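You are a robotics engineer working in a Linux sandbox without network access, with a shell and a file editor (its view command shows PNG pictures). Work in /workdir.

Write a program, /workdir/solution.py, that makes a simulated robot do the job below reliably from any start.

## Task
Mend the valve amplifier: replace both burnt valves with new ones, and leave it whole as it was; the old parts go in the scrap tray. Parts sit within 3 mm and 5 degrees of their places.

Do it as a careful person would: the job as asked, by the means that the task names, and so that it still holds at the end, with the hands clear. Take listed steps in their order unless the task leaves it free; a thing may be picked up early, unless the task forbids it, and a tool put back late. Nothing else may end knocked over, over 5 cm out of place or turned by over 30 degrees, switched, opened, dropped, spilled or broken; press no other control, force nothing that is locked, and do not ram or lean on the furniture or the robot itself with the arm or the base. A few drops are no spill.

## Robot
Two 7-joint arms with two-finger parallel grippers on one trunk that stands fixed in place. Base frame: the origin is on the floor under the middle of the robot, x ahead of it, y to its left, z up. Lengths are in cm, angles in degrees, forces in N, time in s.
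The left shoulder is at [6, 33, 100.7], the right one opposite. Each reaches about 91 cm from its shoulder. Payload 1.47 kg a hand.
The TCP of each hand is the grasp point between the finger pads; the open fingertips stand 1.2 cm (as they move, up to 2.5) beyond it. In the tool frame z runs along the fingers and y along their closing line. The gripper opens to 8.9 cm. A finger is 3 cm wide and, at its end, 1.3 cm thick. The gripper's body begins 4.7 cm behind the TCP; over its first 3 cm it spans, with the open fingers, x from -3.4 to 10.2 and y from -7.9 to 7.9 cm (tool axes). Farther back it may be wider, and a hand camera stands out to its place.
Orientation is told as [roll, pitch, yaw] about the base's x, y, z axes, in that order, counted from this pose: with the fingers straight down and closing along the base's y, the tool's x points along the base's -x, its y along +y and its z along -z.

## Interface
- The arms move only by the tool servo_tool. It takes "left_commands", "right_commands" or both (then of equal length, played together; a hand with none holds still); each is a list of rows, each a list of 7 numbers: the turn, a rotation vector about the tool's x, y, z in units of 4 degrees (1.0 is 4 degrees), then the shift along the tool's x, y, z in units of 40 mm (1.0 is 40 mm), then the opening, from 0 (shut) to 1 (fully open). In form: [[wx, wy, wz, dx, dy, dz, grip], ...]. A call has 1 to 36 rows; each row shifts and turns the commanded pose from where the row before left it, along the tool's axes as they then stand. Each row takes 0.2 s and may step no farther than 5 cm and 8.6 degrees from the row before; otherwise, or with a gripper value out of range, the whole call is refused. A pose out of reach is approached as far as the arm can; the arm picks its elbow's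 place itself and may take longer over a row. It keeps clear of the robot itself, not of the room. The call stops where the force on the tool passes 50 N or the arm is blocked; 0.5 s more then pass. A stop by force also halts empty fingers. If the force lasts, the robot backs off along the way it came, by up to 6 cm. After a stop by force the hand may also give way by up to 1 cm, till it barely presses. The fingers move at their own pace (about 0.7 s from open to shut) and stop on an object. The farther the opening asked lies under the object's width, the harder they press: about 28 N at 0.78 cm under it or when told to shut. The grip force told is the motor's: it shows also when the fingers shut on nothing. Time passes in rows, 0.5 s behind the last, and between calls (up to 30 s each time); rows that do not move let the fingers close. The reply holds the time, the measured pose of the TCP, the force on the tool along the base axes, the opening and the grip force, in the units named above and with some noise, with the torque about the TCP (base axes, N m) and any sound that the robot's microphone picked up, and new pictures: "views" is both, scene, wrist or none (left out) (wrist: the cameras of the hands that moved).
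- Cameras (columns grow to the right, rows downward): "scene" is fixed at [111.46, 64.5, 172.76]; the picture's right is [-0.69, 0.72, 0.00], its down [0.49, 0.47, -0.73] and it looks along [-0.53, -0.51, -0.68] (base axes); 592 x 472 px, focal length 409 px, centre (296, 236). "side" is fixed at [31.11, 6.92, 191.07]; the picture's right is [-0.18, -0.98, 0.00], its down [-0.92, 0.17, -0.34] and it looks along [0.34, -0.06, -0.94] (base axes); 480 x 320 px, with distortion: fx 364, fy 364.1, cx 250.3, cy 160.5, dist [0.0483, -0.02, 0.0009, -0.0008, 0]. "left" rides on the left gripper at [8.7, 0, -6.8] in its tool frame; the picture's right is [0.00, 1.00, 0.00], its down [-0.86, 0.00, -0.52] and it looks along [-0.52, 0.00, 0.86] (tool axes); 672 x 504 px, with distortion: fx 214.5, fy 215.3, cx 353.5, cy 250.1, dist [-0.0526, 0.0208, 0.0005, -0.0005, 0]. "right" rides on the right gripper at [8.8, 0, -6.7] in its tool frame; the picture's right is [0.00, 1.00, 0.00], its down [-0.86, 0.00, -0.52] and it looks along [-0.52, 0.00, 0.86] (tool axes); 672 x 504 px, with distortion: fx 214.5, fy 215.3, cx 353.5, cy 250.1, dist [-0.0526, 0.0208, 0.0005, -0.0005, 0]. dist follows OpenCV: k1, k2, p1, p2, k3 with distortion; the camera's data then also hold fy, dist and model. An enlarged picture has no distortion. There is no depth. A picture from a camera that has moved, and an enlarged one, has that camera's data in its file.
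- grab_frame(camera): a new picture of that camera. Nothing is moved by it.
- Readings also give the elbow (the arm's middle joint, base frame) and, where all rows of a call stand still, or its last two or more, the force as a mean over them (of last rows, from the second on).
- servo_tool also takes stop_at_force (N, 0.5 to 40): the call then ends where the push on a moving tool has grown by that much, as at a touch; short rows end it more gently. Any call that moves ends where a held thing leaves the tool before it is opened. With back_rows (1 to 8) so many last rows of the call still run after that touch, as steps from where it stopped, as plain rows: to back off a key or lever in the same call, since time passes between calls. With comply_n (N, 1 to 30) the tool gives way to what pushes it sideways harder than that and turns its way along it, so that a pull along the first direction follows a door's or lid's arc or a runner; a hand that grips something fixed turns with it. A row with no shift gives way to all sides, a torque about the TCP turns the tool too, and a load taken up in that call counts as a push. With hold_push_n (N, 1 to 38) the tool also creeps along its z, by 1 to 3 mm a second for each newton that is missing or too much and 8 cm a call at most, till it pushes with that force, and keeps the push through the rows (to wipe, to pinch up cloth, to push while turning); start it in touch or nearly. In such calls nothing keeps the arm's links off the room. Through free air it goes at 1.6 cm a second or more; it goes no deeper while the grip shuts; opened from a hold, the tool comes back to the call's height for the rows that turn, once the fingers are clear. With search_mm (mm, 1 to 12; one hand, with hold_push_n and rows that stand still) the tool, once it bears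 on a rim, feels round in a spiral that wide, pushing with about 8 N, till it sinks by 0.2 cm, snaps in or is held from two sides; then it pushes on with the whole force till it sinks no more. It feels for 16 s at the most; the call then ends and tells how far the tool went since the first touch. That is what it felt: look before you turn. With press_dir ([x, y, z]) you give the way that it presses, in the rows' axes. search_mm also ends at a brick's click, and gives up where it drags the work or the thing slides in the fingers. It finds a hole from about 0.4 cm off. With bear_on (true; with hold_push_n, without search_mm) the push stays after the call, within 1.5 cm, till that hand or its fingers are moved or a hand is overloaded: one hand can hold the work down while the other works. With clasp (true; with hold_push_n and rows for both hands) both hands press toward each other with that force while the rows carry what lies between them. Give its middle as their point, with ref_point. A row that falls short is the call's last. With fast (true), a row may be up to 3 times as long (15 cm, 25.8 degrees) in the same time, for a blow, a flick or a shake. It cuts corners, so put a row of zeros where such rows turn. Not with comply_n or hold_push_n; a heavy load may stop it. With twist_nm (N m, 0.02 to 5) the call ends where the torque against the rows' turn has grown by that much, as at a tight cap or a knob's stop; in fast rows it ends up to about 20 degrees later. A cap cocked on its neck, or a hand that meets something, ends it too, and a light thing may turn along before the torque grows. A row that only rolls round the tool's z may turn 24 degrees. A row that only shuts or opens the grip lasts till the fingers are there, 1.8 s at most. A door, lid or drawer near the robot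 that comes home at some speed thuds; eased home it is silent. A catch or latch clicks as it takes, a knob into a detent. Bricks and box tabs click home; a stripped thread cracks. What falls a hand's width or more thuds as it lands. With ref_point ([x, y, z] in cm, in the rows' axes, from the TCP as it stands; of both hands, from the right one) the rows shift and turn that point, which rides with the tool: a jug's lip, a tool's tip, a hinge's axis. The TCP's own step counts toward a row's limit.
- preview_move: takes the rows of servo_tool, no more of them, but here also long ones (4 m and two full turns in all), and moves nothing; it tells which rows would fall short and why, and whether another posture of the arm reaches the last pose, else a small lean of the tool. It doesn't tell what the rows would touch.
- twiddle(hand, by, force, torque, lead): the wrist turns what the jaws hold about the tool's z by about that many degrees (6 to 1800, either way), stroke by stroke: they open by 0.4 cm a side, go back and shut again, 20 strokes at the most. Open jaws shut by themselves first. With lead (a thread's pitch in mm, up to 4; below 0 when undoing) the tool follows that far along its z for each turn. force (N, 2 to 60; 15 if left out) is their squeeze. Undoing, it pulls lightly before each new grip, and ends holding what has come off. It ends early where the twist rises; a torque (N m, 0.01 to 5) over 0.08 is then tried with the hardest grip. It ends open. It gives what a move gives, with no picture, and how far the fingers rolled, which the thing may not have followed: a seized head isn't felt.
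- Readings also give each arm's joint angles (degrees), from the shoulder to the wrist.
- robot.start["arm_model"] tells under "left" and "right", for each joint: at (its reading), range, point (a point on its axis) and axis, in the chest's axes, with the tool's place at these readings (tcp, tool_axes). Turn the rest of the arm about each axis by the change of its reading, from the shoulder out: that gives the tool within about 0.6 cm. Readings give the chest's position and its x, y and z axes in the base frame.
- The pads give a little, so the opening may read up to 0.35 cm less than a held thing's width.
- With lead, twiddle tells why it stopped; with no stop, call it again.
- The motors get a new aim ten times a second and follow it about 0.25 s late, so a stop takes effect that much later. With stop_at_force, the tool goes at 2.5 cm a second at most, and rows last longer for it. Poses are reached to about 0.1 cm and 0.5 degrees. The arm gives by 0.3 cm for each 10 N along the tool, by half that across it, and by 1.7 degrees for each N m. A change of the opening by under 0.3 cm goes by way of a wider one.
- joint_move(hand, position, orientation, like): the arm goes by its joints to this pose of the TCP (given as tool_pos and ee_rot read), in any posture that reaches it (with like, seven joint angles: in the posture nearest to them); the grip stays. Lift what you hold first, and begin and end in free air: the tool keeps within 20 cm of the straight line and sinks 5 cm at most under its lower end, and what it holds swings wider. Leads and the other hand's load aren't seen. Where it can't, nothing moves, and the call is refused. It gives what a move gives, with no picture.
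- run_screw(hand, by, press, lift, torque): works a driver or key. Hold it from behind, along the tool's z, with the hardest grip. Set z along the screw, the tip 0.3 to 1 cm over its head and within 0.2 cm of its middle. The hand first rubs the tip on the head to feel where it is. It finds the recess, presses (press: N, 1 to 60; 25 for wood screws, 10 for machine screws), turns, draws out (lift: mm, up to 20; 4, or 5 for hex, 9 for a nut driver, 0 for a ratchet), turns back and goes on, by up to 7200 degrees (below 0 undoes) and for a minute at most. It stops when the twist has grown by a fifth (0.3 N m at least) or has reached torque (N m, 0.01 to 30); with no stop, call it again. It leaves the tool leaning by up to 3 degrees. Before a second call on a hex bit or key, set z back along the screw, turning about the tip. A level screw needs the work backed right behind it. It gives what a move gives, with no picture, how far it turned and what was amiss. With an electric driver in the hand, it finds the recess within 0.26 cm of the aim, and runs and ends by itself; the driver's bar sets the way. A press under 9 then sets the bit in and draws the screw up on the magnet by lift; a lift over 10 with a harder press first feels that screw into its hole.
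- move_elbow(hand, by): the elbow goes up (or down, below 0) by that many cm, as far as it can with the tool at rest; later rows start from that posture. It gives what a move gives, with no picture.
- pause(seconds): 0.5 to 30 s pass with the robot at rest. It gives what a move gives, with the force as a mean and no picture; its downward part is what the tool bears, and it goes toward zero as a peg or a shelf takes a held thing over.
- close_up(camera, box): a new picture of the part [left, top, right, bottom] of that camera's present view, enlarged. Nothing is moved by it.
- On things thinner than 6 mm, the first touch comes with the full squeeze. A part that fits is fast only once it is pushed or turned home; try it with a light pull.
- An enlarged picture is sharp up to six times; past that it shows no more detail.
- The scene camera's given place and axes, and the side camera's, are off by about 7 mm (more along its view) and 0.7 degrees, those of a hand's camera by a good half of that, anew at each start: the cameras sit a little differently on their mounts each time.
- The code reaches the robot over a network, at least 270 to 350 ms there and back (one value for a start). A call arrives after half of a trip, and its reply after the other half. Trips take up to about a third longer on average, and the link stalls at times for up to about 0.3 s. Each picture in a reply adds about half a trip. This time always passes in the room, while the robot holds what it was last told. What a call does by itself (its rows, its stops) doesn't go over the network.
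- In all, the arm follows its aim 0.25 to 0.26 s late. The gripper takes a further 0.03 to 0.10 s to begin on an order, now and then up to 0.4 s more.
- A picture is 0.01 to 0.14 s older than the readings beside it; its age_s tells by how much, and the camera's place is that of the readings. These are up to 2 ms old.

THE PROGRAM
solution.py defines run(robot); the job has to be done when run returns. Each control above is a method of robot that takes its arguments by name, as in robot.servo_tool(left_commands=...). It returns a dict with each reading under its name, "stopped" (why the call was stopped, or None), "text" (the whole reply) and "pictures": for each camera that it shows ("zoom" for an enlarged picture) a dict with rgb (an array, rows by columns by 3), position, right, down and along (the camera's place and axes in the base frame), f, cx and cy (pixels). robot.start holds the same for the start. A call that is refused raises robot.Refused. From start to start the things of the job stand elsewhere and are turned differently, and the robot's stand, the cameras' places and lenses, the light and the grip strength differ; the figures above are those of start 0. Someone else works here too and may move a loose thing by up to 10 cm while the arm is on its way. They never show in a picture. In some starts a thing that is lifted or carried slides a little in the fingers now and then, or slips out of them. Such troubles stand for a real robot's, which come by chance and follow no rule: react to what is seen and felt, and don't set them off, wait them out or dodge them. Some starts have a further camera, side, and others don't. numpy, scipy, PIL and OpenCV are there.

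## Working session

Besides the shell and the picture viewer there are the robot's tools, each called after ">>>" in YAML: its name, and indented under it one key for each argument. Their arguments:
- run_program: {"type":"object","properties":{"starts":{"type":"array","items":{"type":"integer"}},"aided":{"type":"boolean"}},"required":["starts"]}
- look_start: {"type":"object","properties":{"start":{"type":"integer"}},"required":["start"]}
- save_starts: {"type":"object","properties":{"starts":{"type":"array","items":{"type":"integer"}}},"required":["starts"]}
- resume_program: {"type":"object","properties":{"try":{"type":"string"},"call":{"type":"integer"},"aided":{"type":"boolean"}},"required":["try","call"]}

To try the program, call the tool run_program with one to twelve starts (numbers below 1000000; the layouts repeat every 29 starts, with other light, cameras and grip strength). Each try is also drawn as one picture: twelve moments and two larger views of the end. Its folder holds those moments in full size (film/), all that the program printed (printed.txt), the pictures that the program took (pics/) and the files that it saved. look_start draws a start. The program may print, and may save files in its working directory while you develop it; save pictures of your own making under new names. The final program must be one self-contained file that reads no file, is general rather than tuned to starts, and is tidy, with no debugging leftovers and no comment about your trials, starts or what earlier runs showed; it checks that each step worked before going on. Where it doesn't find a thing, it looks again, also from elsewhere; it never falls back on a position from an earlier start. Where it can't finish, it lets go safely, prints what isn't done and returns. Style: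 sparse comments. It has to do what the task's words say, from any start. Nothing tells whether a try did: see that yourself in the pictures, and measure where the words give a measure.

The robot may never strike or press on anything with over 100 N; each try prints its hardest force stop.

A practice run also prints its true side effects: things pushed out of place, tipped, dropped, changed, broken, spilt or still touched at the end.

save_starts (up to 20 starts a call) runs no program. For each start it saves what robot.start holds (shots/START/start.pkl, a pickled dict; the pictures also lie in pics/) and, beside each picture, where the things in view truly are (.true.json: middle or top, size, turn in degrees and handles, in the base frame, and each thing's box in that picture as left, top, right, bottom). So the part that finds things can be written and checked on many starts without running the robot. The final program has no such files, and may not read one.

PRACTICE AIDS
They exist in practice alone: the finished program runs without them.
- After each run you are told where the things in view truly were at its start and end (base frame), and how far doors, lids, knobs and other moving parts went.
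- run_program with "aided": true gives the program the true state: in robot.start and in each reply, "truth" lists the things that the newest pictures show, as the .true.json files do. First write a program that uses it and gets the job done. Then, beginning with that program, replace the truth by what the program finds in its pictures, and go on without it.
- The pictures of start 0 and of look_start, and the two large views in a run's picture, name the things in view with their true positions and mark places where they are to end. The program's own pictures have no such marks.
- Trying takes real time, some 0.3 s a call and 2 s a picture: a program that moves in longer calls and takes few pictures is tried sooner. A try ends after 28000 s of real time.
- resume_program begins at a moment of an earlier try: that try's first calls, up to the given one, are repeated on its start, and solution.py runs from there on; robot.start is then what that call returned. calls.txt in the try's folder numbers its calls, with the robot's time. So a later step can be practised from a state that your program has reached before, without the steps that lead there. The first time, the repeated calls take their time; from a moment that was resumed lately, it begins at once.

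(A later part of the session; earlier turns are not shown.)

View /workdir/v/m1.png

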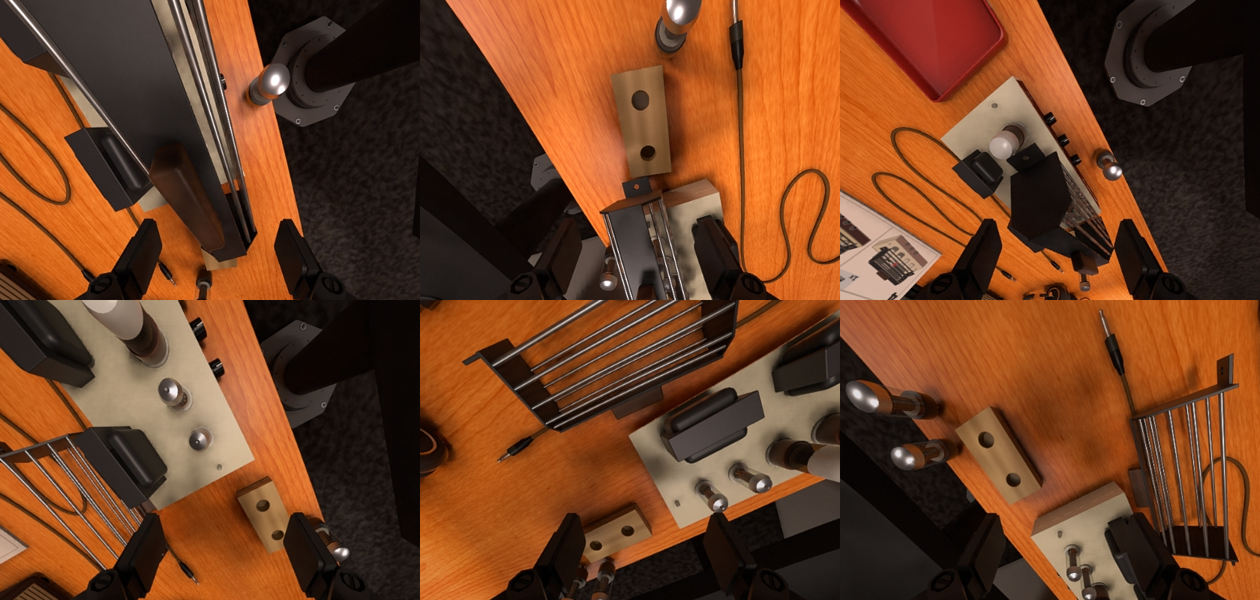

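```bash
cd /workdir && cat mk.sh && wc -l src/*.py && cat src/i_job.py
```

```text
#!/bin/bash
cd /workdir
cat src/[a-k]_*.py src/dev.py > lib.py
cp lib.py solution.py
[ -n "$1" ] && cat lib.py src/$1.py > solution.py
python3 -c "import ast;ast.parse(open('solution.py').read())"
  190 src/a_geom.py
  188 src/b_arm.py
  171 src/c_view.py
   60 src/d_cal.py
   56 src/dev.py
   33 src/e1.py
   54 src/e2.py
   78 src/e_fit.py
  170 src/f_shapes.py
  192 src/g_bench.py
  279 src/h_hand.py
  301 src/i_job.py
   52 src/x0.py
   38 src/x1.py
   45 src/x2.py
 1907 total


# ---------------------------------------------------------------- the job

TRIES = 8
# Views of the bench: place from the amplifier, distance, turn from the arm's bearing, lean.
SURVEYS = {"right": [((-2, -16), 32, 0, 25), ((-2, -14), 34, 75, 0), ((-2, -10), 34, -90, 5), ((4, -12), 32, 30, 15)],
           "left": [((-9, 4), 36, 0, 25), ((-4, 14), 37, -100, 0), ((-2, 14), 37, 100, 0), ((-8, 28), 35, 0, 25),
                    ((-4, 40), 37, -100, 0), ((-6, 56), 35, 0, 25)]}


class Job:
    def __init__(self, robot):
        self.robot, self.bench = robot, Bench()
        readings = dict(robot.start)
        self.left, self.right = (Hand(robot, side, readings, self.bench) for side in ("left", "right"))
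        self.views = [View(pic) for pic in robot.start["pictures"].values()]
        self.active, self.round = None, 0

    def steps(self):
        return ([("finding the amplifier and the tray", self.find_amp_and_tray)]
                + [("finding the new valves", self.find_new_valves), ("taking the cage off", self.take_cage_off)]
                + [(f"scrapping burnt valve {k + 1}", partial(self.scrap, k)) for k in (0, 1)]
                + [("checking the scrap tray", self.check_tray)]
                + [(f"fitting new valve {k + 1}", partial(self.fit_valve, y)) for k, y in enumerate(SOCKETS)]
                + [("putting the cage back", self.put_cage_back)])

    def run(self):
        todo = self.steps()
        while todo and self.attempt(*todo[0]):
            todo.pop(0)
        for hand in (self.left, self.right):
            self.attempt(f"clearing the {hand.side} hand", partial(self.clear, hand))
        print("Not done: " + "; ".join(name for name, _ in todo) if todo else "The amplifier is mended.")

    def attempt(self, name, step):
        """Do a step, beginning it again from how things stand whenever it goes wrong."""
        for again in range(TRIES):
            self.round = again
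            try:
                if again and self.active and not self.active.load:
                    self.active.let_go()
                note("== " + name)
                step()
                return True
            except Exception as trouble:
                print(f"{name}: {trouble}")
                note_trouble(name, trouble)
        return False

    def use(self, hand):
        """Make this hand the working one, with the other out of its way."""
        if self.active not in (hand, None):
            self.active.park()
        self.active = hand
        return hand

    def clear(self, hand):
        if hand.load and not self.attempt(f"putting down the {hand.load.name}", partial(self.put_down, hand)):
            hand.line(hand.aim.at_height(self.bench.desk), step=0.4, stop_at_force=4)
            hand.let_go()
        hand.park()

    def put_down(self, hand):
        if hand.load:
            self.put_aside(self.use(hand))

    # ------------------------------------------------------------ looking

    def survey(self, hand, middle):
        """Pictures of the hand's side of the bench, from other places in each round."""
        self.use(hand).grip(FULL_OPENING)
        middle = middle + 6 * min(self.round, 1) * heading(45 + 135 * self.round)
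        views = [hand.survey(middle + vec(*offset, 0), *way) for offset, *way in SURVEYS[hand.side]]
        return [view for view in views if view]

    def find_amp_and_tray(self):
        bench = self.bench
        if self.round:
            self.views += filter(None, [self.use(hand).survey(vec(50, y, bench.desk), 45, 0, 10) for hand, y in
                                        ((self.right, -25), (self.right, -5), (self.left, 5), (self.left, 30))])
        middle = bench.spot_amp(self.views)
        if middle is None:
            raise Trouble("the amplifier is not in view")
        views = []
        for hand in (self.right, self.left):
            its_views = self.survey(hand, middle)
            bench.desk = calibrate(hand, its_views, middle)
            note("desk", None, bench.desk, len(its_views), hand.camera.p)
            views += its_views
        amp, tray = bench.find_amp(views, upright((*middle[:2], bench.desk)), True), bench.find_tray(views)
        if not (amp and tray):
            raise Trouble("they were not both found")
        bench.amp, bench.tray = Amp("amplifier", amp), Tray("scrap tray", tray)
        bench.cage = Cage("cage", amp * SEAT, on_amp=True)
        bench.burnt = [BurntValve("burnt valve", upright(bench.socket(y)), on_amp=True) for y in SOCKETS]
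        self.views = views

    def find_new_valves(self):
        bench = self.bench
        views = self.survey(self.left, bench.amp.pose.p) if self.round else self.views
        bench.map_desk(views)
        found = bench.find_valves(views, Valve, bench.amp.pose.p, 75)
        bench.new += [Valve("new valve", pose) for pose in itertools.islice(found, 2 - len(bench.new))]
        if len(bench.new) < 2:
            raise Trouble("they were not both found")
        bench.map_desk(views)
        self.views = []

    def find_again(self, hand, base, views=None):
        """Look at the amplifier or the tray from all round; gives how far from its former place it is."""
        bench = self.bench
        views = [view.without(bench.solids(base)) for view in views or hand.survey_round(base.pose.p, 34)]
        pose = views and (bench.find_tray(views) if base is bench.tray else bench.find_amp(views, base.pose, False))
        if not pose:
            raise Trouble(f"the {base.name} is not in view")
        offset = base.offset(pose)
        bench.move(base, pose)
        return offset

    def search(self, hand, part):
        """Look for a lost part round where it last was, then all over the bench."""
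        bench = self.bench
        self.use(hand).grip(FULL_OPENING)
        views = hand.survey_round(part.pose.p)
        if part.on_amp:
            self.find_again(hand, bench.amp, views)
        last = part.pose.p
        for radius in (18, 120):
            if radius > 18:
                views += self.survey(hand, bench.amp.pose.p)
            if part is bench.cage:
                pose = bench.find_cage(views)
            else:
                found = bench.find_valves(views, type(part), last, radius, part)
                pose = next((p for p in found if part in bench.burnt or not bench.tray.holds(p.p)), None)
            if pose:
                bench.move(part, pose)
                bench.map_desk(views)
                return
        raise Trouble(f"the {part.name} was not found")

    # ------------------------------------------------------------ handling

    def spots(self, hand, part):
        """Poses in which a part can be put aside, as lists of equally good ones."""
        bench, near = self.bench, part.pose.p
        if part is bench.cage:
            turned = bench.amp.pose
            return [[Pose(p, turned.R)] for p in bench.free_spots(part, turned, near, hand.shoulder)]
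        free = bench.free_spots(part, ORIGIN, near, hand.shoulder)[::6]
        roomy = bench.free_spots(part, Valve.lying(near, 180)[0], near, hand.shoulder)[::20]
        return ([Valve.standing(p) for p in free]
                + [Valve.lying(p, hand.bearing(p) + turn) for p in roomy for turn in (135, 225)])

    def put_aside(self, hand):
        place = hand.place_among(self.spots(hand, hand.load))
        hand.carry(place.raised(2))
        hand.set_down(place)

    def bring(self, hand, place, base):
        """Carry the load to a pose over the amplifier or the tray, and see that this has not been moved."""
        hand.carry(place)
        if not (hand.look_at_amp() if base is self.bench.amp else hand.look_at_tray()):
            if self.find_again(hand, base) > 0.8:
                raise Trouble(f"the {base.name} has been moved")
            hand.carry(place)

    def take_cage_off(self):
        hand, bench, cage = self.use(self.left), self.bench, self.bench.cage
        if not hand.load:
            if cage.lost:
                self.search(hand, cage)
            if bench.amp.pose.inv()(cage.pose.p)[2] < 1 and cage.pose.tilt < 5:
                return
            hand.pick(cage, hand.grasp_for(cage, [bench.amp.pose * SEAT]))
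        self.lift_cage(hand)
        self.put_aside(hand)

    def lift_cage(self, hand):
        """Draw the cage straight up off the valves, if it is over them."""
        seat = self.bench.amp.pose * SEAT
        if norm((hand.load.pose.p - seat.p)[:2]) > 4 or hand.load.pose.p[2] > seat.p[2] + 9:
            return
        hand.move(hand.aim.raised(max(0, seat.p[2] + 2.2 - hand.load.corners[:, 2].min())), step=1)
        hand.look_at_load()
        hand.move(seat.at_height(hand.load.pose.p[2]) * hand.held.inv(), step=1)
        hand.move(seat.raised(10.3) * hand.held.inv(), step=1.5)
        hand.look_at_load()

    def tray_places(self, valve):
        bench = self.bench
        tray = bench.tray.pose
        places = [Valve.standing(tray((x * k, 2.8 * k, TRAY_FLOOR))) for x in (2.8, -2.8, 0) for k in (-1, 1)]
        places += [Valve.lying(tray(side * heading(az + 90) + TRAY_FLOOR * UP), tray.yaw + az)
                   for side in (2.4, -2.4, 0) for az in (0, 90, 180, 270)]
        others = [s for v in bench.burnt if v is not valve for s in v.solids]
        return [poses for poses in places if min(s.distance(poses[0](valve.skin)).min() for s in others) > 1]

    def scrap(self, index):
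        hand, bench, valve = self.use(self.right), self.bench, self.bench.burnt[index]
        if not hand.load:
            if valve.lost:
                self.search(hand, valve)
            if bench.tray.holds(valve.pose.p):
                return
            hand.pick(valve, hand.grasp_for(valve, *self.tray_places(valve)))
            hand.move(hand.aim.raised(SOCKET_DEPTH + 1.6), step=0.3)
        place = hand.place_among(self.tray_places(valve))
        self.bring(hand, place.raised(4.5), bench.tray)
        hand.set_down(place)

    def check_tray(self):
        hand, bench = self.use(self.right), self.bench
        if not hand.load and hand.survey(bench.tray.pose.p + 4 * UP, 24, 45, 10):
            for valve in bench.burnt:
                hand.locate(valve)
            if any(valve.lost for valve in bench.burnt):
                self.find_again(hand, bench.tray)
        for index in (0, 1):
            self.scrap(index)

    def fit_valve(self, y):
        hand, bench = self.use(self.left), self.bench
        for _ in range(3):
            if not hand.load:
                self.take_new_valve(hand, y)
            place = hand.place_for(hand.load, hand.held, bench.seated(y))
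            if place:
                return self.plug(hand, y, place.yaw)
            self.put_aside(hand)
        raise Trouble("no grip was found that lets the valve into its socket")

    def take_new_valve(self, hand, y):
        """Pick up the valve that is the easier to bring to a socket."""
        bench = self.bench
        loose = sorted((v for v in bench.new if not v.on_amp), key=lambda v: norm(v.pose.p - bench.socket(y)))
        for valve in loose:
            if valve.lost:
                self.search(hand, valve)
        if norm(loose[0].pose.p - bench.socket(y)) < 3:
            loose = loose[:1]
        for detour, valve in itertools.product((False, True), loose):
            grasp = hand.grasp_for(valve, *(self.spots(hand, valve) if detour else [bench.seated(y)]))
            if grasp:
                hand.pick(valve, grasp)
                hand.move(hand.aim.raised(SOCKET_DEPTH + 1.6), step=0.6)
                hand.look_at_load()
                return
        raise Trouble("no new valve can be grasped where it is")

    def plug(self, hand, y, yaw):
        """Push the held valve home in a socket, try it, let go and look at it."""
        bench, valve = self.bench, hand.load
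        self.bring(hand, upright(bench.socket(y), yaw).raised(SOCKET_DEPTH + 2), bench.amp)
        place = upright(bench.socket(y), yaw)
        hand.line_up(place.raised(SOCKET_DEPTH + 0.8))
        if hand.lower(place, 8) > 0.6:
            hand.press(10, search_mm=5)
        hand.press(12)
        hand.look_at_load()
        note("pushed", None, valve.pose.p - place.p, part=valve)
        if valve.pose.p[2] - place.p[2] > 0.4 or not hand.holds_fast():
            hand.move(hand.aim.raised(SOCKET_DEPTH + 1.6), step=0.3)
            raise Trouble("the valve did not go home")
        valve.pose = place
        hand.let_go()
        if not hand.locate(valve, (0.5, 0.5, 0, 0, 0, 0)) or norm(valve.pose.p - place.p) > 0.3:
            raise Trouble("the valve does not sit in its socket")
        valve.on_amp = True

    def put_cage_back(self):
        hand, bench, cage = self.use(self.left), self.bench, self.bench.cage
        if not hand.load:
            if cage.lost:
                self.search(hand, cage)
            hand.pick(cage, hand.grasp_for(cage, [bench.amp.pose * SEAT]))
            hand.move(hand.aim.raised(2), step=1)
            hand.look_at_load()
        if norm((cage.pose.p - bench.amp.pose(SEAT.p))[:2]) > 2.5:
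            self.bring(hand, (bench.amp.pose * SEAT).raised(10.3), bench.amp)
            hand.line_up((bench.amp.pose * SEAT).raised(9.8))
        hand.move((bench.amp.pose * SEAT).raised(2.2) * hand.held.inv(), step=0.5, stop_at_force=6)
        hand.look_at_amp()
        place = bench.amp.pose * SEAT
        hand.line_up(place.raised(2.0))
        if hand.lower(place, 6) > 0.5:
            hand.press(8, search_mm=5)
            hand.look_at_load()
        if cage.pose.p[2] - place.p[2] > 0.5:
            hand.move(hand.aim.raised(1.2))
            raise Trouble("the cage did not go down over its pins")
        cage.pose = place
        hand.let_go()
        if not hand.locate(cage, (0.6, 0.6, 0.8, 4, 4, 3)) or cage.offset(place) > 0.6:
            raise Trouble("the cage does not sit on the amplifier")
        cage.on_amp = True


def run(robot):
    Job(robot).run()
```

```bash
cd /workdir && cat src/h_hand.py src/g_bench.py
```

```text
# ---------------------------------------------------------------- hands at the bench

class Hand(Arm):
    """An arm that moves among the things on the bench, looks at them and handles them."""

    def __init__(self, robot, side, readings, bench):
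        super().__init__(robot, side, readings)
        self.bench = bench
        self.load = self.held = None

    def body(self):
        """Points on the hand and its load, in the tool's axes."""
        skin = hand_skin(round(self.width, 1))
        return np.concatenate([skin, self.held(self.load.skin)]) if self.load else skin

    def reach(self, pose):
        """Joint angles for a pose at which the links keep clear of the robot and the room, or None."""
        q = self.posture(pose) if norm((pose.p - WRIST * pose.axis - self.shoulder)[:2]) > 20 else None
        if q is None or self.swing(q) > self.elbow_room:
            return None
        gap = self.bench.gap(self.links(q)[8:], self.bench.solids(), LINK_RADIUS + 2)
        return q if gap > LINK_RADIUS + 1 else None

    def move(self, *goals, **options):
        """Go along straight lines, where nothing should be in the way."""
        stopped = self.line(*goals, **options)
        self.check_load(stopped)
        if stopped:
            raise Trouble(f"the {self.side} hand was stopped: {stopped}")

    def glide(self, goal):
        """Go to a pose by the lowest way that clears everything."""
        start, body, solids = self.aim, self.body(), self.bench.solids()
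        margin = 2.2 if self.load else 1.5
        q = self.reach(goal)
        if q is None and start.turn_to(goal) > 30:
            raise Trouble(f"the {self.side} hand can't get there")
        change = np.zeros(7) if q is None else q - self.joints
        shares = np.linspace(0, 1, int(np.abs(change[4:]).max() / 50) + 2)[1:-1]
        marks = [start] + [Pose(start.toward(goal, t).p, self.forward(self.joints + t * change)[0].R) for t in shares] + [goal]
        way = [start]
        for a, b in zip(marks, marks[1:]):
            n = int(max(norm((b.p - a.p)[:2]) / 2, a.turn_to(b) / 5)) + 1
            way += [a.toward(b, k / n) for k in range(1, n + 1)]
        heights = []
        for pose in way:
            heights.append(pose.p[2])
            while self.bench.gap(pose.at_height(heights[-1])(body), solids) < margin and heights[-1] < self.bench.ceiling + 25:
                heights[-1] += 0.5
        heights = ndimage.maximum_filter1d(heights, 3)
        heights = np.minimum(np.maximum.accumulate(heights), np.maximum.accumulate(heights[::-1])[::-1])
        way = [pose.at_height(z) for pose, z in zip(way, heights)]
        for leg in ([way[0]], way[1:], [goal]):
            if norm(leg[-1].p - self.aim.p) > 0.05 or len(leg) > 1:
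                self.move(*leg, step=2.2)

    def travel(self, goal):
        """Go to a pose; the empty hand goes far by its joints, high over the bench."""
        body = self.body()
        start, end = (p.raised(max(0, self.bench.ceiling + 5.5 - p(body)[:, 2].min())) for p in (self.aim, goal))
        q = self.reach(end)
        if self.load or q is None or (norm(goal.p - self.aim.p) < 15 and self.aim.turn_to(goal) < 25):
            return self.glide(goal)
        if start.p[2] > self.aim.p[2]:
            self.move(start)
        stopped = self.jump(end, self.tucked(end, q))
        if stopped:
            raise Trouble(f"the {self.side} hand was stopped: {stopped}")
        if end.p[2] > goal.p[2]:
            self.move(goal)

    def park(self):
        self.travel(Pose(self.shoulder + vec(29, 0, 18), leaning(0, 0)))

    def survey(self, target, distance, turn, lean):
        """A picture of a place from about this side of it; None if no such pose can be reached."""
        for share, tilt in itertools.product((1, 0.8, 1.2, 0.6, 0.3), (lean, 10, 0, 25, 40)):
            pose = self.eye_pose(target, distance, self.bearing(target) + share * turn, tilt)
            if self.reach(pose) is not None and self.bench.gap(pose(self.body()), self.bench.solids(), 5) > 4:
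                self.travel(pose)
                self.call("pause", seconds=0.6)
                return self.look_past_load()
        return None

    def survey_round(self, target, distance=27):
        views = [self.survey(target, distance, turn, lean) for turn, lean in ((-90, 5), (0, 25), (90, 5))]
        return [view for view in views if view]

    def choose(self, options, part, rise):
        """Yield those (cost, tool pose) options that have room round a part and are in reach, the better first."""
        skin, others = hand_skin(part.opening), self.bench.solids(part)
        rooms = [self.bench.gap(pose(skin), others, 1.5) for _, pose in options]
        rolls = [abs(wrap(azimuth(pose.R[:, 1]) + 90 - self.bearing(pose.p))) for _, pose in options]
        costs = [cost - room + roll / 500 for (cost, _), room, roll in zip(options, rooms, rolls)]
        for k in np.argsort(costs):
            pose = options[k][1]
            if rooms[k] > 0.15 and self.reach(pose) is not None and self.reach(pose.raised(rise)) is not None:
                yield pose

    def place_for(self, part, held, places, rise=7.0):
        """Which of some poses suits the hand best for a part held like this; None if none does."""
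        options = [(self.aim.turn_to(tool) / 500, tool) for tool in (place * held.inv() for place in places)]
        return next((tool * held for tool in self.choose(options, part, rise)), None)

    def place_among(self, aims):
        """A pose for the load from the first list of poses that has one in reach."""
        for places in aims:
            place = self.place_for(self.load, self.held, places)
            if place:
                return place
        raise Trouble(f"there is no free place in reach for the {self.load.name}")

    def grasp_for(self, part, *aims):
        """A grasp of a part that lets it be put in one of the poses of the first list that allows any; or None."""
        ways = [(cost, next(self.choose([(0, tool) for tool in tools], part, 7), None))
                for cost, tools in part.grasps(self.bench.floor_at(part.pose.p))]
        grasps = self.choose([(cost, tool) for cost, tool in ways if tool], part, 7)
        for places, grasp in itertools.product(aims, grasps):
            if self.place_for(part, part.between(grasp), places, 11):
                return grasp
        return None

    def locate(self, part, spread=None):
        """Look at a part from here and note where it is; tells whether it is there."""
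        view = self.zoom(part.corners + 1.2 * unit(part.corners - part.corners.mean(0)))
        pose, score = fit([view], part.outline, part.pose, spread or part.slack)
        note("locate " + part.name, pose, score, part=part)
        if part.is_at(pose, score):
            self.bench.move(part, pose)
        else:
            part.lost = True
        return not part.lost

    def pick(self, part, grasp):
        """Shut the fingers on a part, following it where it stands a little elsewhere."""
        if grasp is None:
            raise Trouble(f"the {part.name} can't be grasped where it is")
        grasp = part.pose.inv() * grasp
        self.grip(part.opening)
        for _ in range(3):
            tool = part.pose * grasp
            hover = tool.raised(part.corners[:, 2].max() + 1.5 - tool(hand_skin(part.opening))[:, 2].min())
            self.travel(hover)
            if not self.locate(part):
                raise Trouble(f"the {part.name} is not where it was")
            if norm((part.pose * grasp).p - tool.p) < 0.6:
                break
        tool = part.pose * grasp
        self.move(tool.at_height(hover.p[2]))
        self.move(tool, step=0.5, stop_at_force=5)
        seen = part.pose
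        if not self.locate(part) or norm(part.pose.p - seen.p) > 0.7:
            raise Trouble(f"the {part.name} is not between the fingers")
        self.settle(part.pose * grasp)
        self.grip(0)
        if abs(self.width - part.width) > 0.35:
            part.lost = True
            raise Trouble(f"the fingers missed the {part.name}")
        self.load, self.held = part, part.between(self.pose)
        part.in_hand, part.on_amp = True, False

    def check_load(self, stopped=None):
        """Note where the load is; it is lost if it has left the fingers."""
        part = self.load
        if part and (self.width < part.width - 0.5 or "left the tool" in (stopped or "")):
            part.pose, part.lost = self.pose * self.held, True
            part.pose = part.pose.raised(self.bench.floor_at(part.pose.p) - part.corners[:, 2].min())
            self.load, part.in_hand = None, False
            raise Trouble(f"the {part.name} slipped out of the fingers")
        if part:
            part.pose = self.pose * self.held

    def look_at_load(self):
        """See how the load sits in the fingers."""
        part = self.load
        self.check_load()
        view = self.zoom(part.corners + 0.8 * unit(part.corners - part.corners.mean(0)))
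        views = [view.showing(part.solids) if isinstance(part, Valve) else view]
        # The pose known so far gets a head start, the more so against one that is far from it.
        pose, score = part.pose, quality(views, part.outline, part.pose) + 0.07
        scores = [score - 0.07]
        for share, enough in ((0.25, 1.0), (1, 0.8), (2, 0.62)):
            if score < enough:
                other, its_score = fit(views, part.outline, part.pose, share * np.array(part.play))
                scores.append(its_score)
                its_score -= 0.1 * min(norm(other.p - part.pose.p), 0.7)
                end_on = angle(other.axis, view.pose.p - other.p) < 12
                if its_score > score and not end_on:
                    pose, score = other, its_score
        note("in hand " + part.name, pose, np.array(scores), (self.held.inv() * self.pose.inv() * pose).p, part=part)
        if score > part.fair_fit:
            self.held, part.pose = self.pose.inv() * pose, pose
        return score > part.fair_fit

    def look_past_load(self):
        self.check_load()
        return self.look().without(self.load.solids) if self.load else self.look()

    def look_at_amp(self):
        """Note just where the amplifier is; tells whether it is about where it was."""
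        amp = self.bench.amp
        pose, score = fit([self.look_past_load().without(self.bench.solids(amp))], amp.outline, amp.pose, amp.slack)
        note("amp", pose, score, amp.offset(pose), part=amp)
        there = amp.is_at(pose, score)
        if there:
            self.bench.move(amp, pose)
        return there

    def look_at_tray(self):
        """Whether the tray is still where it was."""
        tray = self.bench.tray
        view = self.look_past_load().without(self.bench.solids(tray))
        pose, score = fit([view], tray.outline, tray.pose, tray.slack, 0.08)
        wood = gather([view], "wood", tray.pose(grid(np.linspace(-6.5, 6.5, 27), np.linspace(-5.8, 5.8, 24), 2.9)))
        note("tray", pose, score, float(mean_seen(wood.ravel(), 1)), part=tray)
        return score > tray.fair_fit and mean_seen(wood.ravel(), 1) < 0.04

    def carry(self, place):
        self.travel(place * self.held.inv())

    def line_up(self, place):
        """Bring the load to a pose near by, looking at how it sits till that no longer changes."""
        for _ in range(3):
            before = self.held
            self.look_at_load()
            if self.reach(place * self.held.inv()) is None:
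                raise Trouble(f"the {self.load.name} sits too crooked in the fingers")
            self.settle(place * self.held.inv())
            if norm(before.p - self.held.p) < 0.4 and before.turn_to(self.held) < 3:
                break
        self.check_load()

    def lower(self, place, force):
        """Lower the load till it touches; gives how far over the place it then is."""
        tool = place * self.held.inv()
        stopped = self.line(tool.raised(-0.8), step=0.2, stop_at_force=force)
        self.check_load(stopped)
        if abs(self.load.pose.p[2] - place.p[2]) > 0.5:
            self.look_at_load()
        note("lowered", None, bool(stopped), self.load.pose.p - place.p, part=self.load)
        return self.load.pose.p[2] - place.p[2]

    def holds_fast(self):
        """Whether the load stays put under a light pull."""
        height, pull, lift = self.pose.p[2], 0.0, 0.0
        while pull < 2.5 and lift < 0.9:
            pull, lift = -self.nudge(0.15 * UP)[2], lift + 0.15
        note("pull", None, pull, lift, self.pose.p[2] - height)
        self.nudge(-lift * UP)
        return pull >= 2.5

    def let_go(self):
        """Open the fingers and draw them up clear of what they held."""
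        part, self.load = self.load, None
        self.grip(part.opening if part else FULL_OPENING / 2)
        if part:
            part.in_hand = False
        self.rise()

    def rise(self, margin=1.5):
        body, solids, lift = self.body(), self.bench.solids(), 0.0
        while lift < 20 and self.bench.gap(self.aim.raised(lift)(body), solids) < margin:
            lift += 0.5
        if lift:
            self.move(self.aim.raised(lift), step=1.5)

    def set_down(self, place):
        """Put the load on a level floor, and see that it is there."""
        part = self.load
        self.line_up(place.raised(1.2))
        if abs(self.lower(place, 3.5)) > 0.6:
            self.move(self.aim.raised(2))
            raise Trouble(f"the {part.name} did not come to rest where it should")
        part.pose = Pose((*part.pose.p[:2], place.p[2]), place.R)
        self.let_go()
        if not self.locate(part):
            raise Trouble(f"the {part.name} is not where it was put")


# ---------------------------------------------------------------- the bench

def best_views(views, point, count=4):
    """The views that show a point from nearest."""
    def cost(view):
        ray = point - view.pose.p
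        return norm(ray) + 100 * (view.sample(view.free, point) == 0 or ray @ view.pose.axis < 5)
    return sorted(views, key=cost)[:count]


class Bench:
    """What is known of the desk and the things on it."""

    CELL = 0.5
    XS, YS = np.arange(15, 100, CELL), np.arange(-60, 95, CELL)
    TRUNK = Box(ORIGIN, (-20, -45, 0), (12, 45, 102))

    def __init__(self):
        self.desk = 75.0
        self.amp = self.tray = self.cage = None
        self.burnt, self.new = [], []
        self.bare = np.zeros((len(self.XS), len(self.YS)), bool)
        self.clutter = np.zeros(self.bare.shape, np.float32)

    def parts(self, *skip):
        """The things whose places on the bench are known."""
        return [p for p in [self.amp, self.tray, self.cage] + self.burnt + self.new
                if p and p not in skip and not p.in_hand]

    def solids(self, *skip):
        return [s for part in self.parts(*skip) for s in part.solids]

    def level(self, height):
        return grid(self.XS, self.YS, self.desk + height)

    def lookup(self, layer, pts):
        index = np.round((pts[..., :2] - (self.XS[0], self.YS[0])) / self.CELL).astype(int)
        return layer[np.clip(index[..., 0], 0, len(self.XS) - 1), np.clip(index[..., 1], 0, len(self.YS) - 1)]

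    def gap(self, pts, solids, most=2.5):
        """The least distance from the points to the solids, the desk and its clutter."""
        gap = min(most, (pts[:, 2] - self.desk - self.lookup(self.clutter, pts)).min())
        lo, hi = pts.min(0) - most, pts.max(0) + most
        for solid in solids + [self.TRUNK]:
            if np.all(solid.middle + solid.reach > lo) and np.all(solid.middle - solid.reach < hi):
                gap = min(gap, solid.distance(pts).min())
        return gap

    @property
    def ceiling(self):
        """The height of the tallest thing that the hands pass over."""
        return max([self.desk + (13.5 if self.cage else 17)] + [p.corners[:, 2].max() for p in self.parts()])

    def socket(self, y):
        return self.amp.pose((ROW, y, SEATED))

    def seated(self, y):
        """Poses of a valve in a socket."""
        return Valve.standing(self.socket(y) - 4.5 * UP)

    def floor_at(self, pts):
        """The height of what a thing would rest on."""
        on_amp, on_tray = (np.all(np.abs(part.pose.inv()(pts)[..., :2]) < half, -1)
                           for part, half in ((self.amp, (7.5, 13.5)), (self.tray, (7.2, 6.4))))
        return self.desk + CHASSIS_TOP * on_amp + TRAY_FLOOR * on_tray

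    def move(self, part, pose):
        """Note a new pose of a part, and of what it carries."""
        change = pose * part.pose.inv()
        for other in self.parts(part):
            if other.on_amp if part is self.amp else part is self.tray and part.holds(other.pose.p):
                other.pose = change * other.pose
        part.pose, part.lost = pose, False

    def spot_amp(self, views):
        """Where the amplifier roughly is, or None."""
        bare = np.nan_to_num(np.fmax.reduce(gather(views, "wood", self.level(4))))
        red = mean_seen(gather(views, "red", self.level(2)))
        middle, score = best_block(1 - np.maximum(bare, np.minimum(2 * red, 1)), self.XS, self.YS, (15, 27))
        return middle + self.desk * UP if score > 0.5 else None

    def find_amp(self, views, rough, with_cage):
        """The amplifier's pose near a rough one, or None."""
        outline = np.concatenate([Amp.outline] + [Cage.outline + (ROW, 0, CHASSIS_TOP)] * with_cage)
        views = best_views(views, rough.p)
        for far in (5, 11):
            pose, score = max((fit(views, outline, rough, (far, far, 0, 0, 0, turn), 0.06) for turn in (4, 30)), key=lambda f: f[1])
            if score > 0.45:
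                break
        note("find amp", pose, score)
        return pose if score > Amp.fair_fit else None

    def find_tray(self, views):
        """The tray's pose, or None."""
        middle, score = best_block(mean_seen(gather(views, "red", self.level(2))), self.XS, self.YS, (15, 13.5))
        if score < 0.3:
            return None
        rough = upright(middle + self.desk * UP, self.tray.pose.yaw if self.tray else 0)
        pose, score = fit(best_views(views, middle), Tray.outline, rough, (3, 3, 0, 0, 0, 40), 0.08)
        note("find tray", pose, score)
        return pose if score > Tray.fair_fit else None

    def find_cage(self, views):
        """The cage's pose near where it last was, on the desk or caught on the amplifier; or None."""
        last, seat = upright((*self.cage.pose.p[:2], self.desk), self.cage.pose.yaw), self.amp.pose * SEAT
        guesses = [(last, (12, 12, 0, 0, 0, 50)), (last.raised(1.2), (5, 8, 1.5, 9, 15, 20))]
        if norm((last.p - seat.p)[:2]) < 32:
            over_edge = [seat * Pose((0, 13.5, 0), spin((-np.radians(pitch), 0, 0))) for pitch in (22, 34, 10)]
            guesses = [(seat.raised(1), (3, 3, 1.5, 8, 8, 15))] + guesses + [
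                (edge * Pose((0, y, 1)), (2.5, 4.5, 2, 7, 10, 10)) for edge in over_edge for y in (-7, 1, 9)]
        views, found = best_views(views, last.p), []
        for guess, spread in guesses:
            pose, _ = fit(views, Cage.outline, guess, spread, 0.08)
            found.append(fit(views, Cage.outline, pose, (0.8, 0.8, 0.8, 5, 8, 3)))
            note("find cage", *found[-1])
            if found[-1][1] > Cage.sure_fit:
                break
        pose, score = max(found, key=lambda f: f[1])
        return pose if score > 0.5 else None

    def valve_spots(self, views, kind, middle, radius):
        """Yield places where a valve may be: first by its colour, then by its upright outline."""
        pts = self.level(0)
        pts[..., 2] = self.floor_at(pts) + 2
        far = np.linalg.norm((pts - middle)[..., :2], axis=-1)
        desk = ndimage.uniform_filter(self.bare.astype(float), 17)

        def peaks(score, wanted, most):
            wanted = wanted & (score == ndimage.maximum_filter(score, 9))
            return pts[wanted][np.argsort(-score[wanted])][:most]

        blobs = cv2.GaussianBlur(mean_seen(gather(views, "odd", pts)), (0, 0), 1.2)
        yield from peaks(blobs, (blobs > 0.45) & (desk > 0.3) & (far < radius), 30)
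        fits, wanted = np.zeros(far.shape), (desk > 0.1) & (far < min(radius, 55))
        fits[wanted] = scan(best_views(views, middle, 8), kind.outline, pts[wanted] + 2.5 * UP)
        yield from peaks(fits, fits > 0.27, 8)

    def find_valves(self, views, kind, middle, radius, *skip):
        """Yield the poses of valves near a place that are none of the known parts, the likelier first."""
        taken = self.solids(*skip)
        for p in self.valve_spots(views, kind, middle, radius):
            if min(s.distance(p) for s in taken) < 0.9:
                continue
            near = best_views(views, p)
            sunk = 0.6 if p[2] > self.desk + CHASSIS_TOP else 0.0
            pose, score = fit(near, kind.outline, Pose(p + (2.5 - sunk) * UP), (1.6, 1.6, sunk + 0.1, 0, 0, 0), 0.07)
            if score < 0.33:
                sides = [Valve.lying(p - 2 * UP + 0.5 * heading(az), az)[0] for az in (0, 90, 180, 270)]
                pose, score = max([(pose, score)] + [fit(near, kind.outline, side, (0.2, 1.5, 3.5, 50, 0, 0), 0.07)
                                                     for side in sides], key=lambda f: f[1])
            note("candidate", pose, score)
            if score > Valve.fair_fit and min(s.distance(pose.p) for s in taken) > 0.5:
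                taken += Valve.shape(pose)
                yield pose

    def map_desk(self, views):
        """Note where the desk is bare, and how tall the other things on it are."""
        views = [view.without(self.solids()) for view in views]
        ground = gather(views, "wood", self.level(0.1))
        seen = np.isfinite(ground).any(0)
        known = np.min([s.distance(self.level(1.5)) for s in self.solids()], 0)
        known[self.floor_at(self.level(0)) > self.desk] = 0
        self.bare[seen] = mean_seen(ground)[seen] > 0.55
        self.bare |= known < 0.8
        regions, _ = ndimage.label(ndimage.binary_opening(ndimage.binary_closing(self.bare), iterations=3))
        main = regions == np.bincount(regions[regions > 0]).argmax()
        desk = np.zeros(seen.shape, np.uint8)
        cv2.fillConvexPoly(desk, cv2.convexHull(cv2.findNonZero(main.astype(np.uint8))), 1)
        self.bare &= desk > 0
        filled = ~self.bare & seen & ndimage.binary_erosion(desk, iterations=3)
        height = 0.8 * filled
        for z, top in ((1.5, 3), (4.5, 6.5), (8, 12)):
            filled &= np.nansum(gather(views, "wood", self.level(z)), 0) < 0.5
            filled = ndimage.binary_opening(filled & ((known > 4) | (top <= 3)), np.ones((3, 3)))
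            height[filled] = top
        self.clutter = np.where(seen | (known < 2), ndimage.maximum_filter(height, 3), self.clutter)

    def free_spots(self, part, pose, near, shoulder):
        """Places on the bare desk, at an arm's easy reach, for a part turned as in pose; the better first."""
        ground = self.level(1.5)
        room = np.minimum(ndimage.distance_transform_edt(ndimage.median_filter(self.bare, 2)) * self.CELL,
                          np.min([s.distance(ground) for s in self.solids(part)], 0))
        room[self.floor_at(ground) > self.desk] = 0
        glass = np.min([np.full(room.shape, 12.0)] + [v.solids[0].distance(ground) for v in self.new if v is not part], 0)
        spots = grid(self.XS[::4], self.YS[::4], self.desk).reshape(-1, 3)
        spots = spots[np.abs(np.linalg.norm((spots - shoulder)[:, :2], axis=1) - 46) < 18]
        footprint = spots[:, None] + (part.skin @ pose.R.T)[::3]
        room, glass = self.lookup(room, footprint).min(1), self.lookup(glass, footprint).min(1)
        score = np.minimum(room, 7) + 0.3 * glass - 0.05 * np.linalg.norm((spots - near)[:, :2], axis=1)
        return [spots[k] for k in np.argsort(-score)[:80] if room[k] > 1.2]
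```

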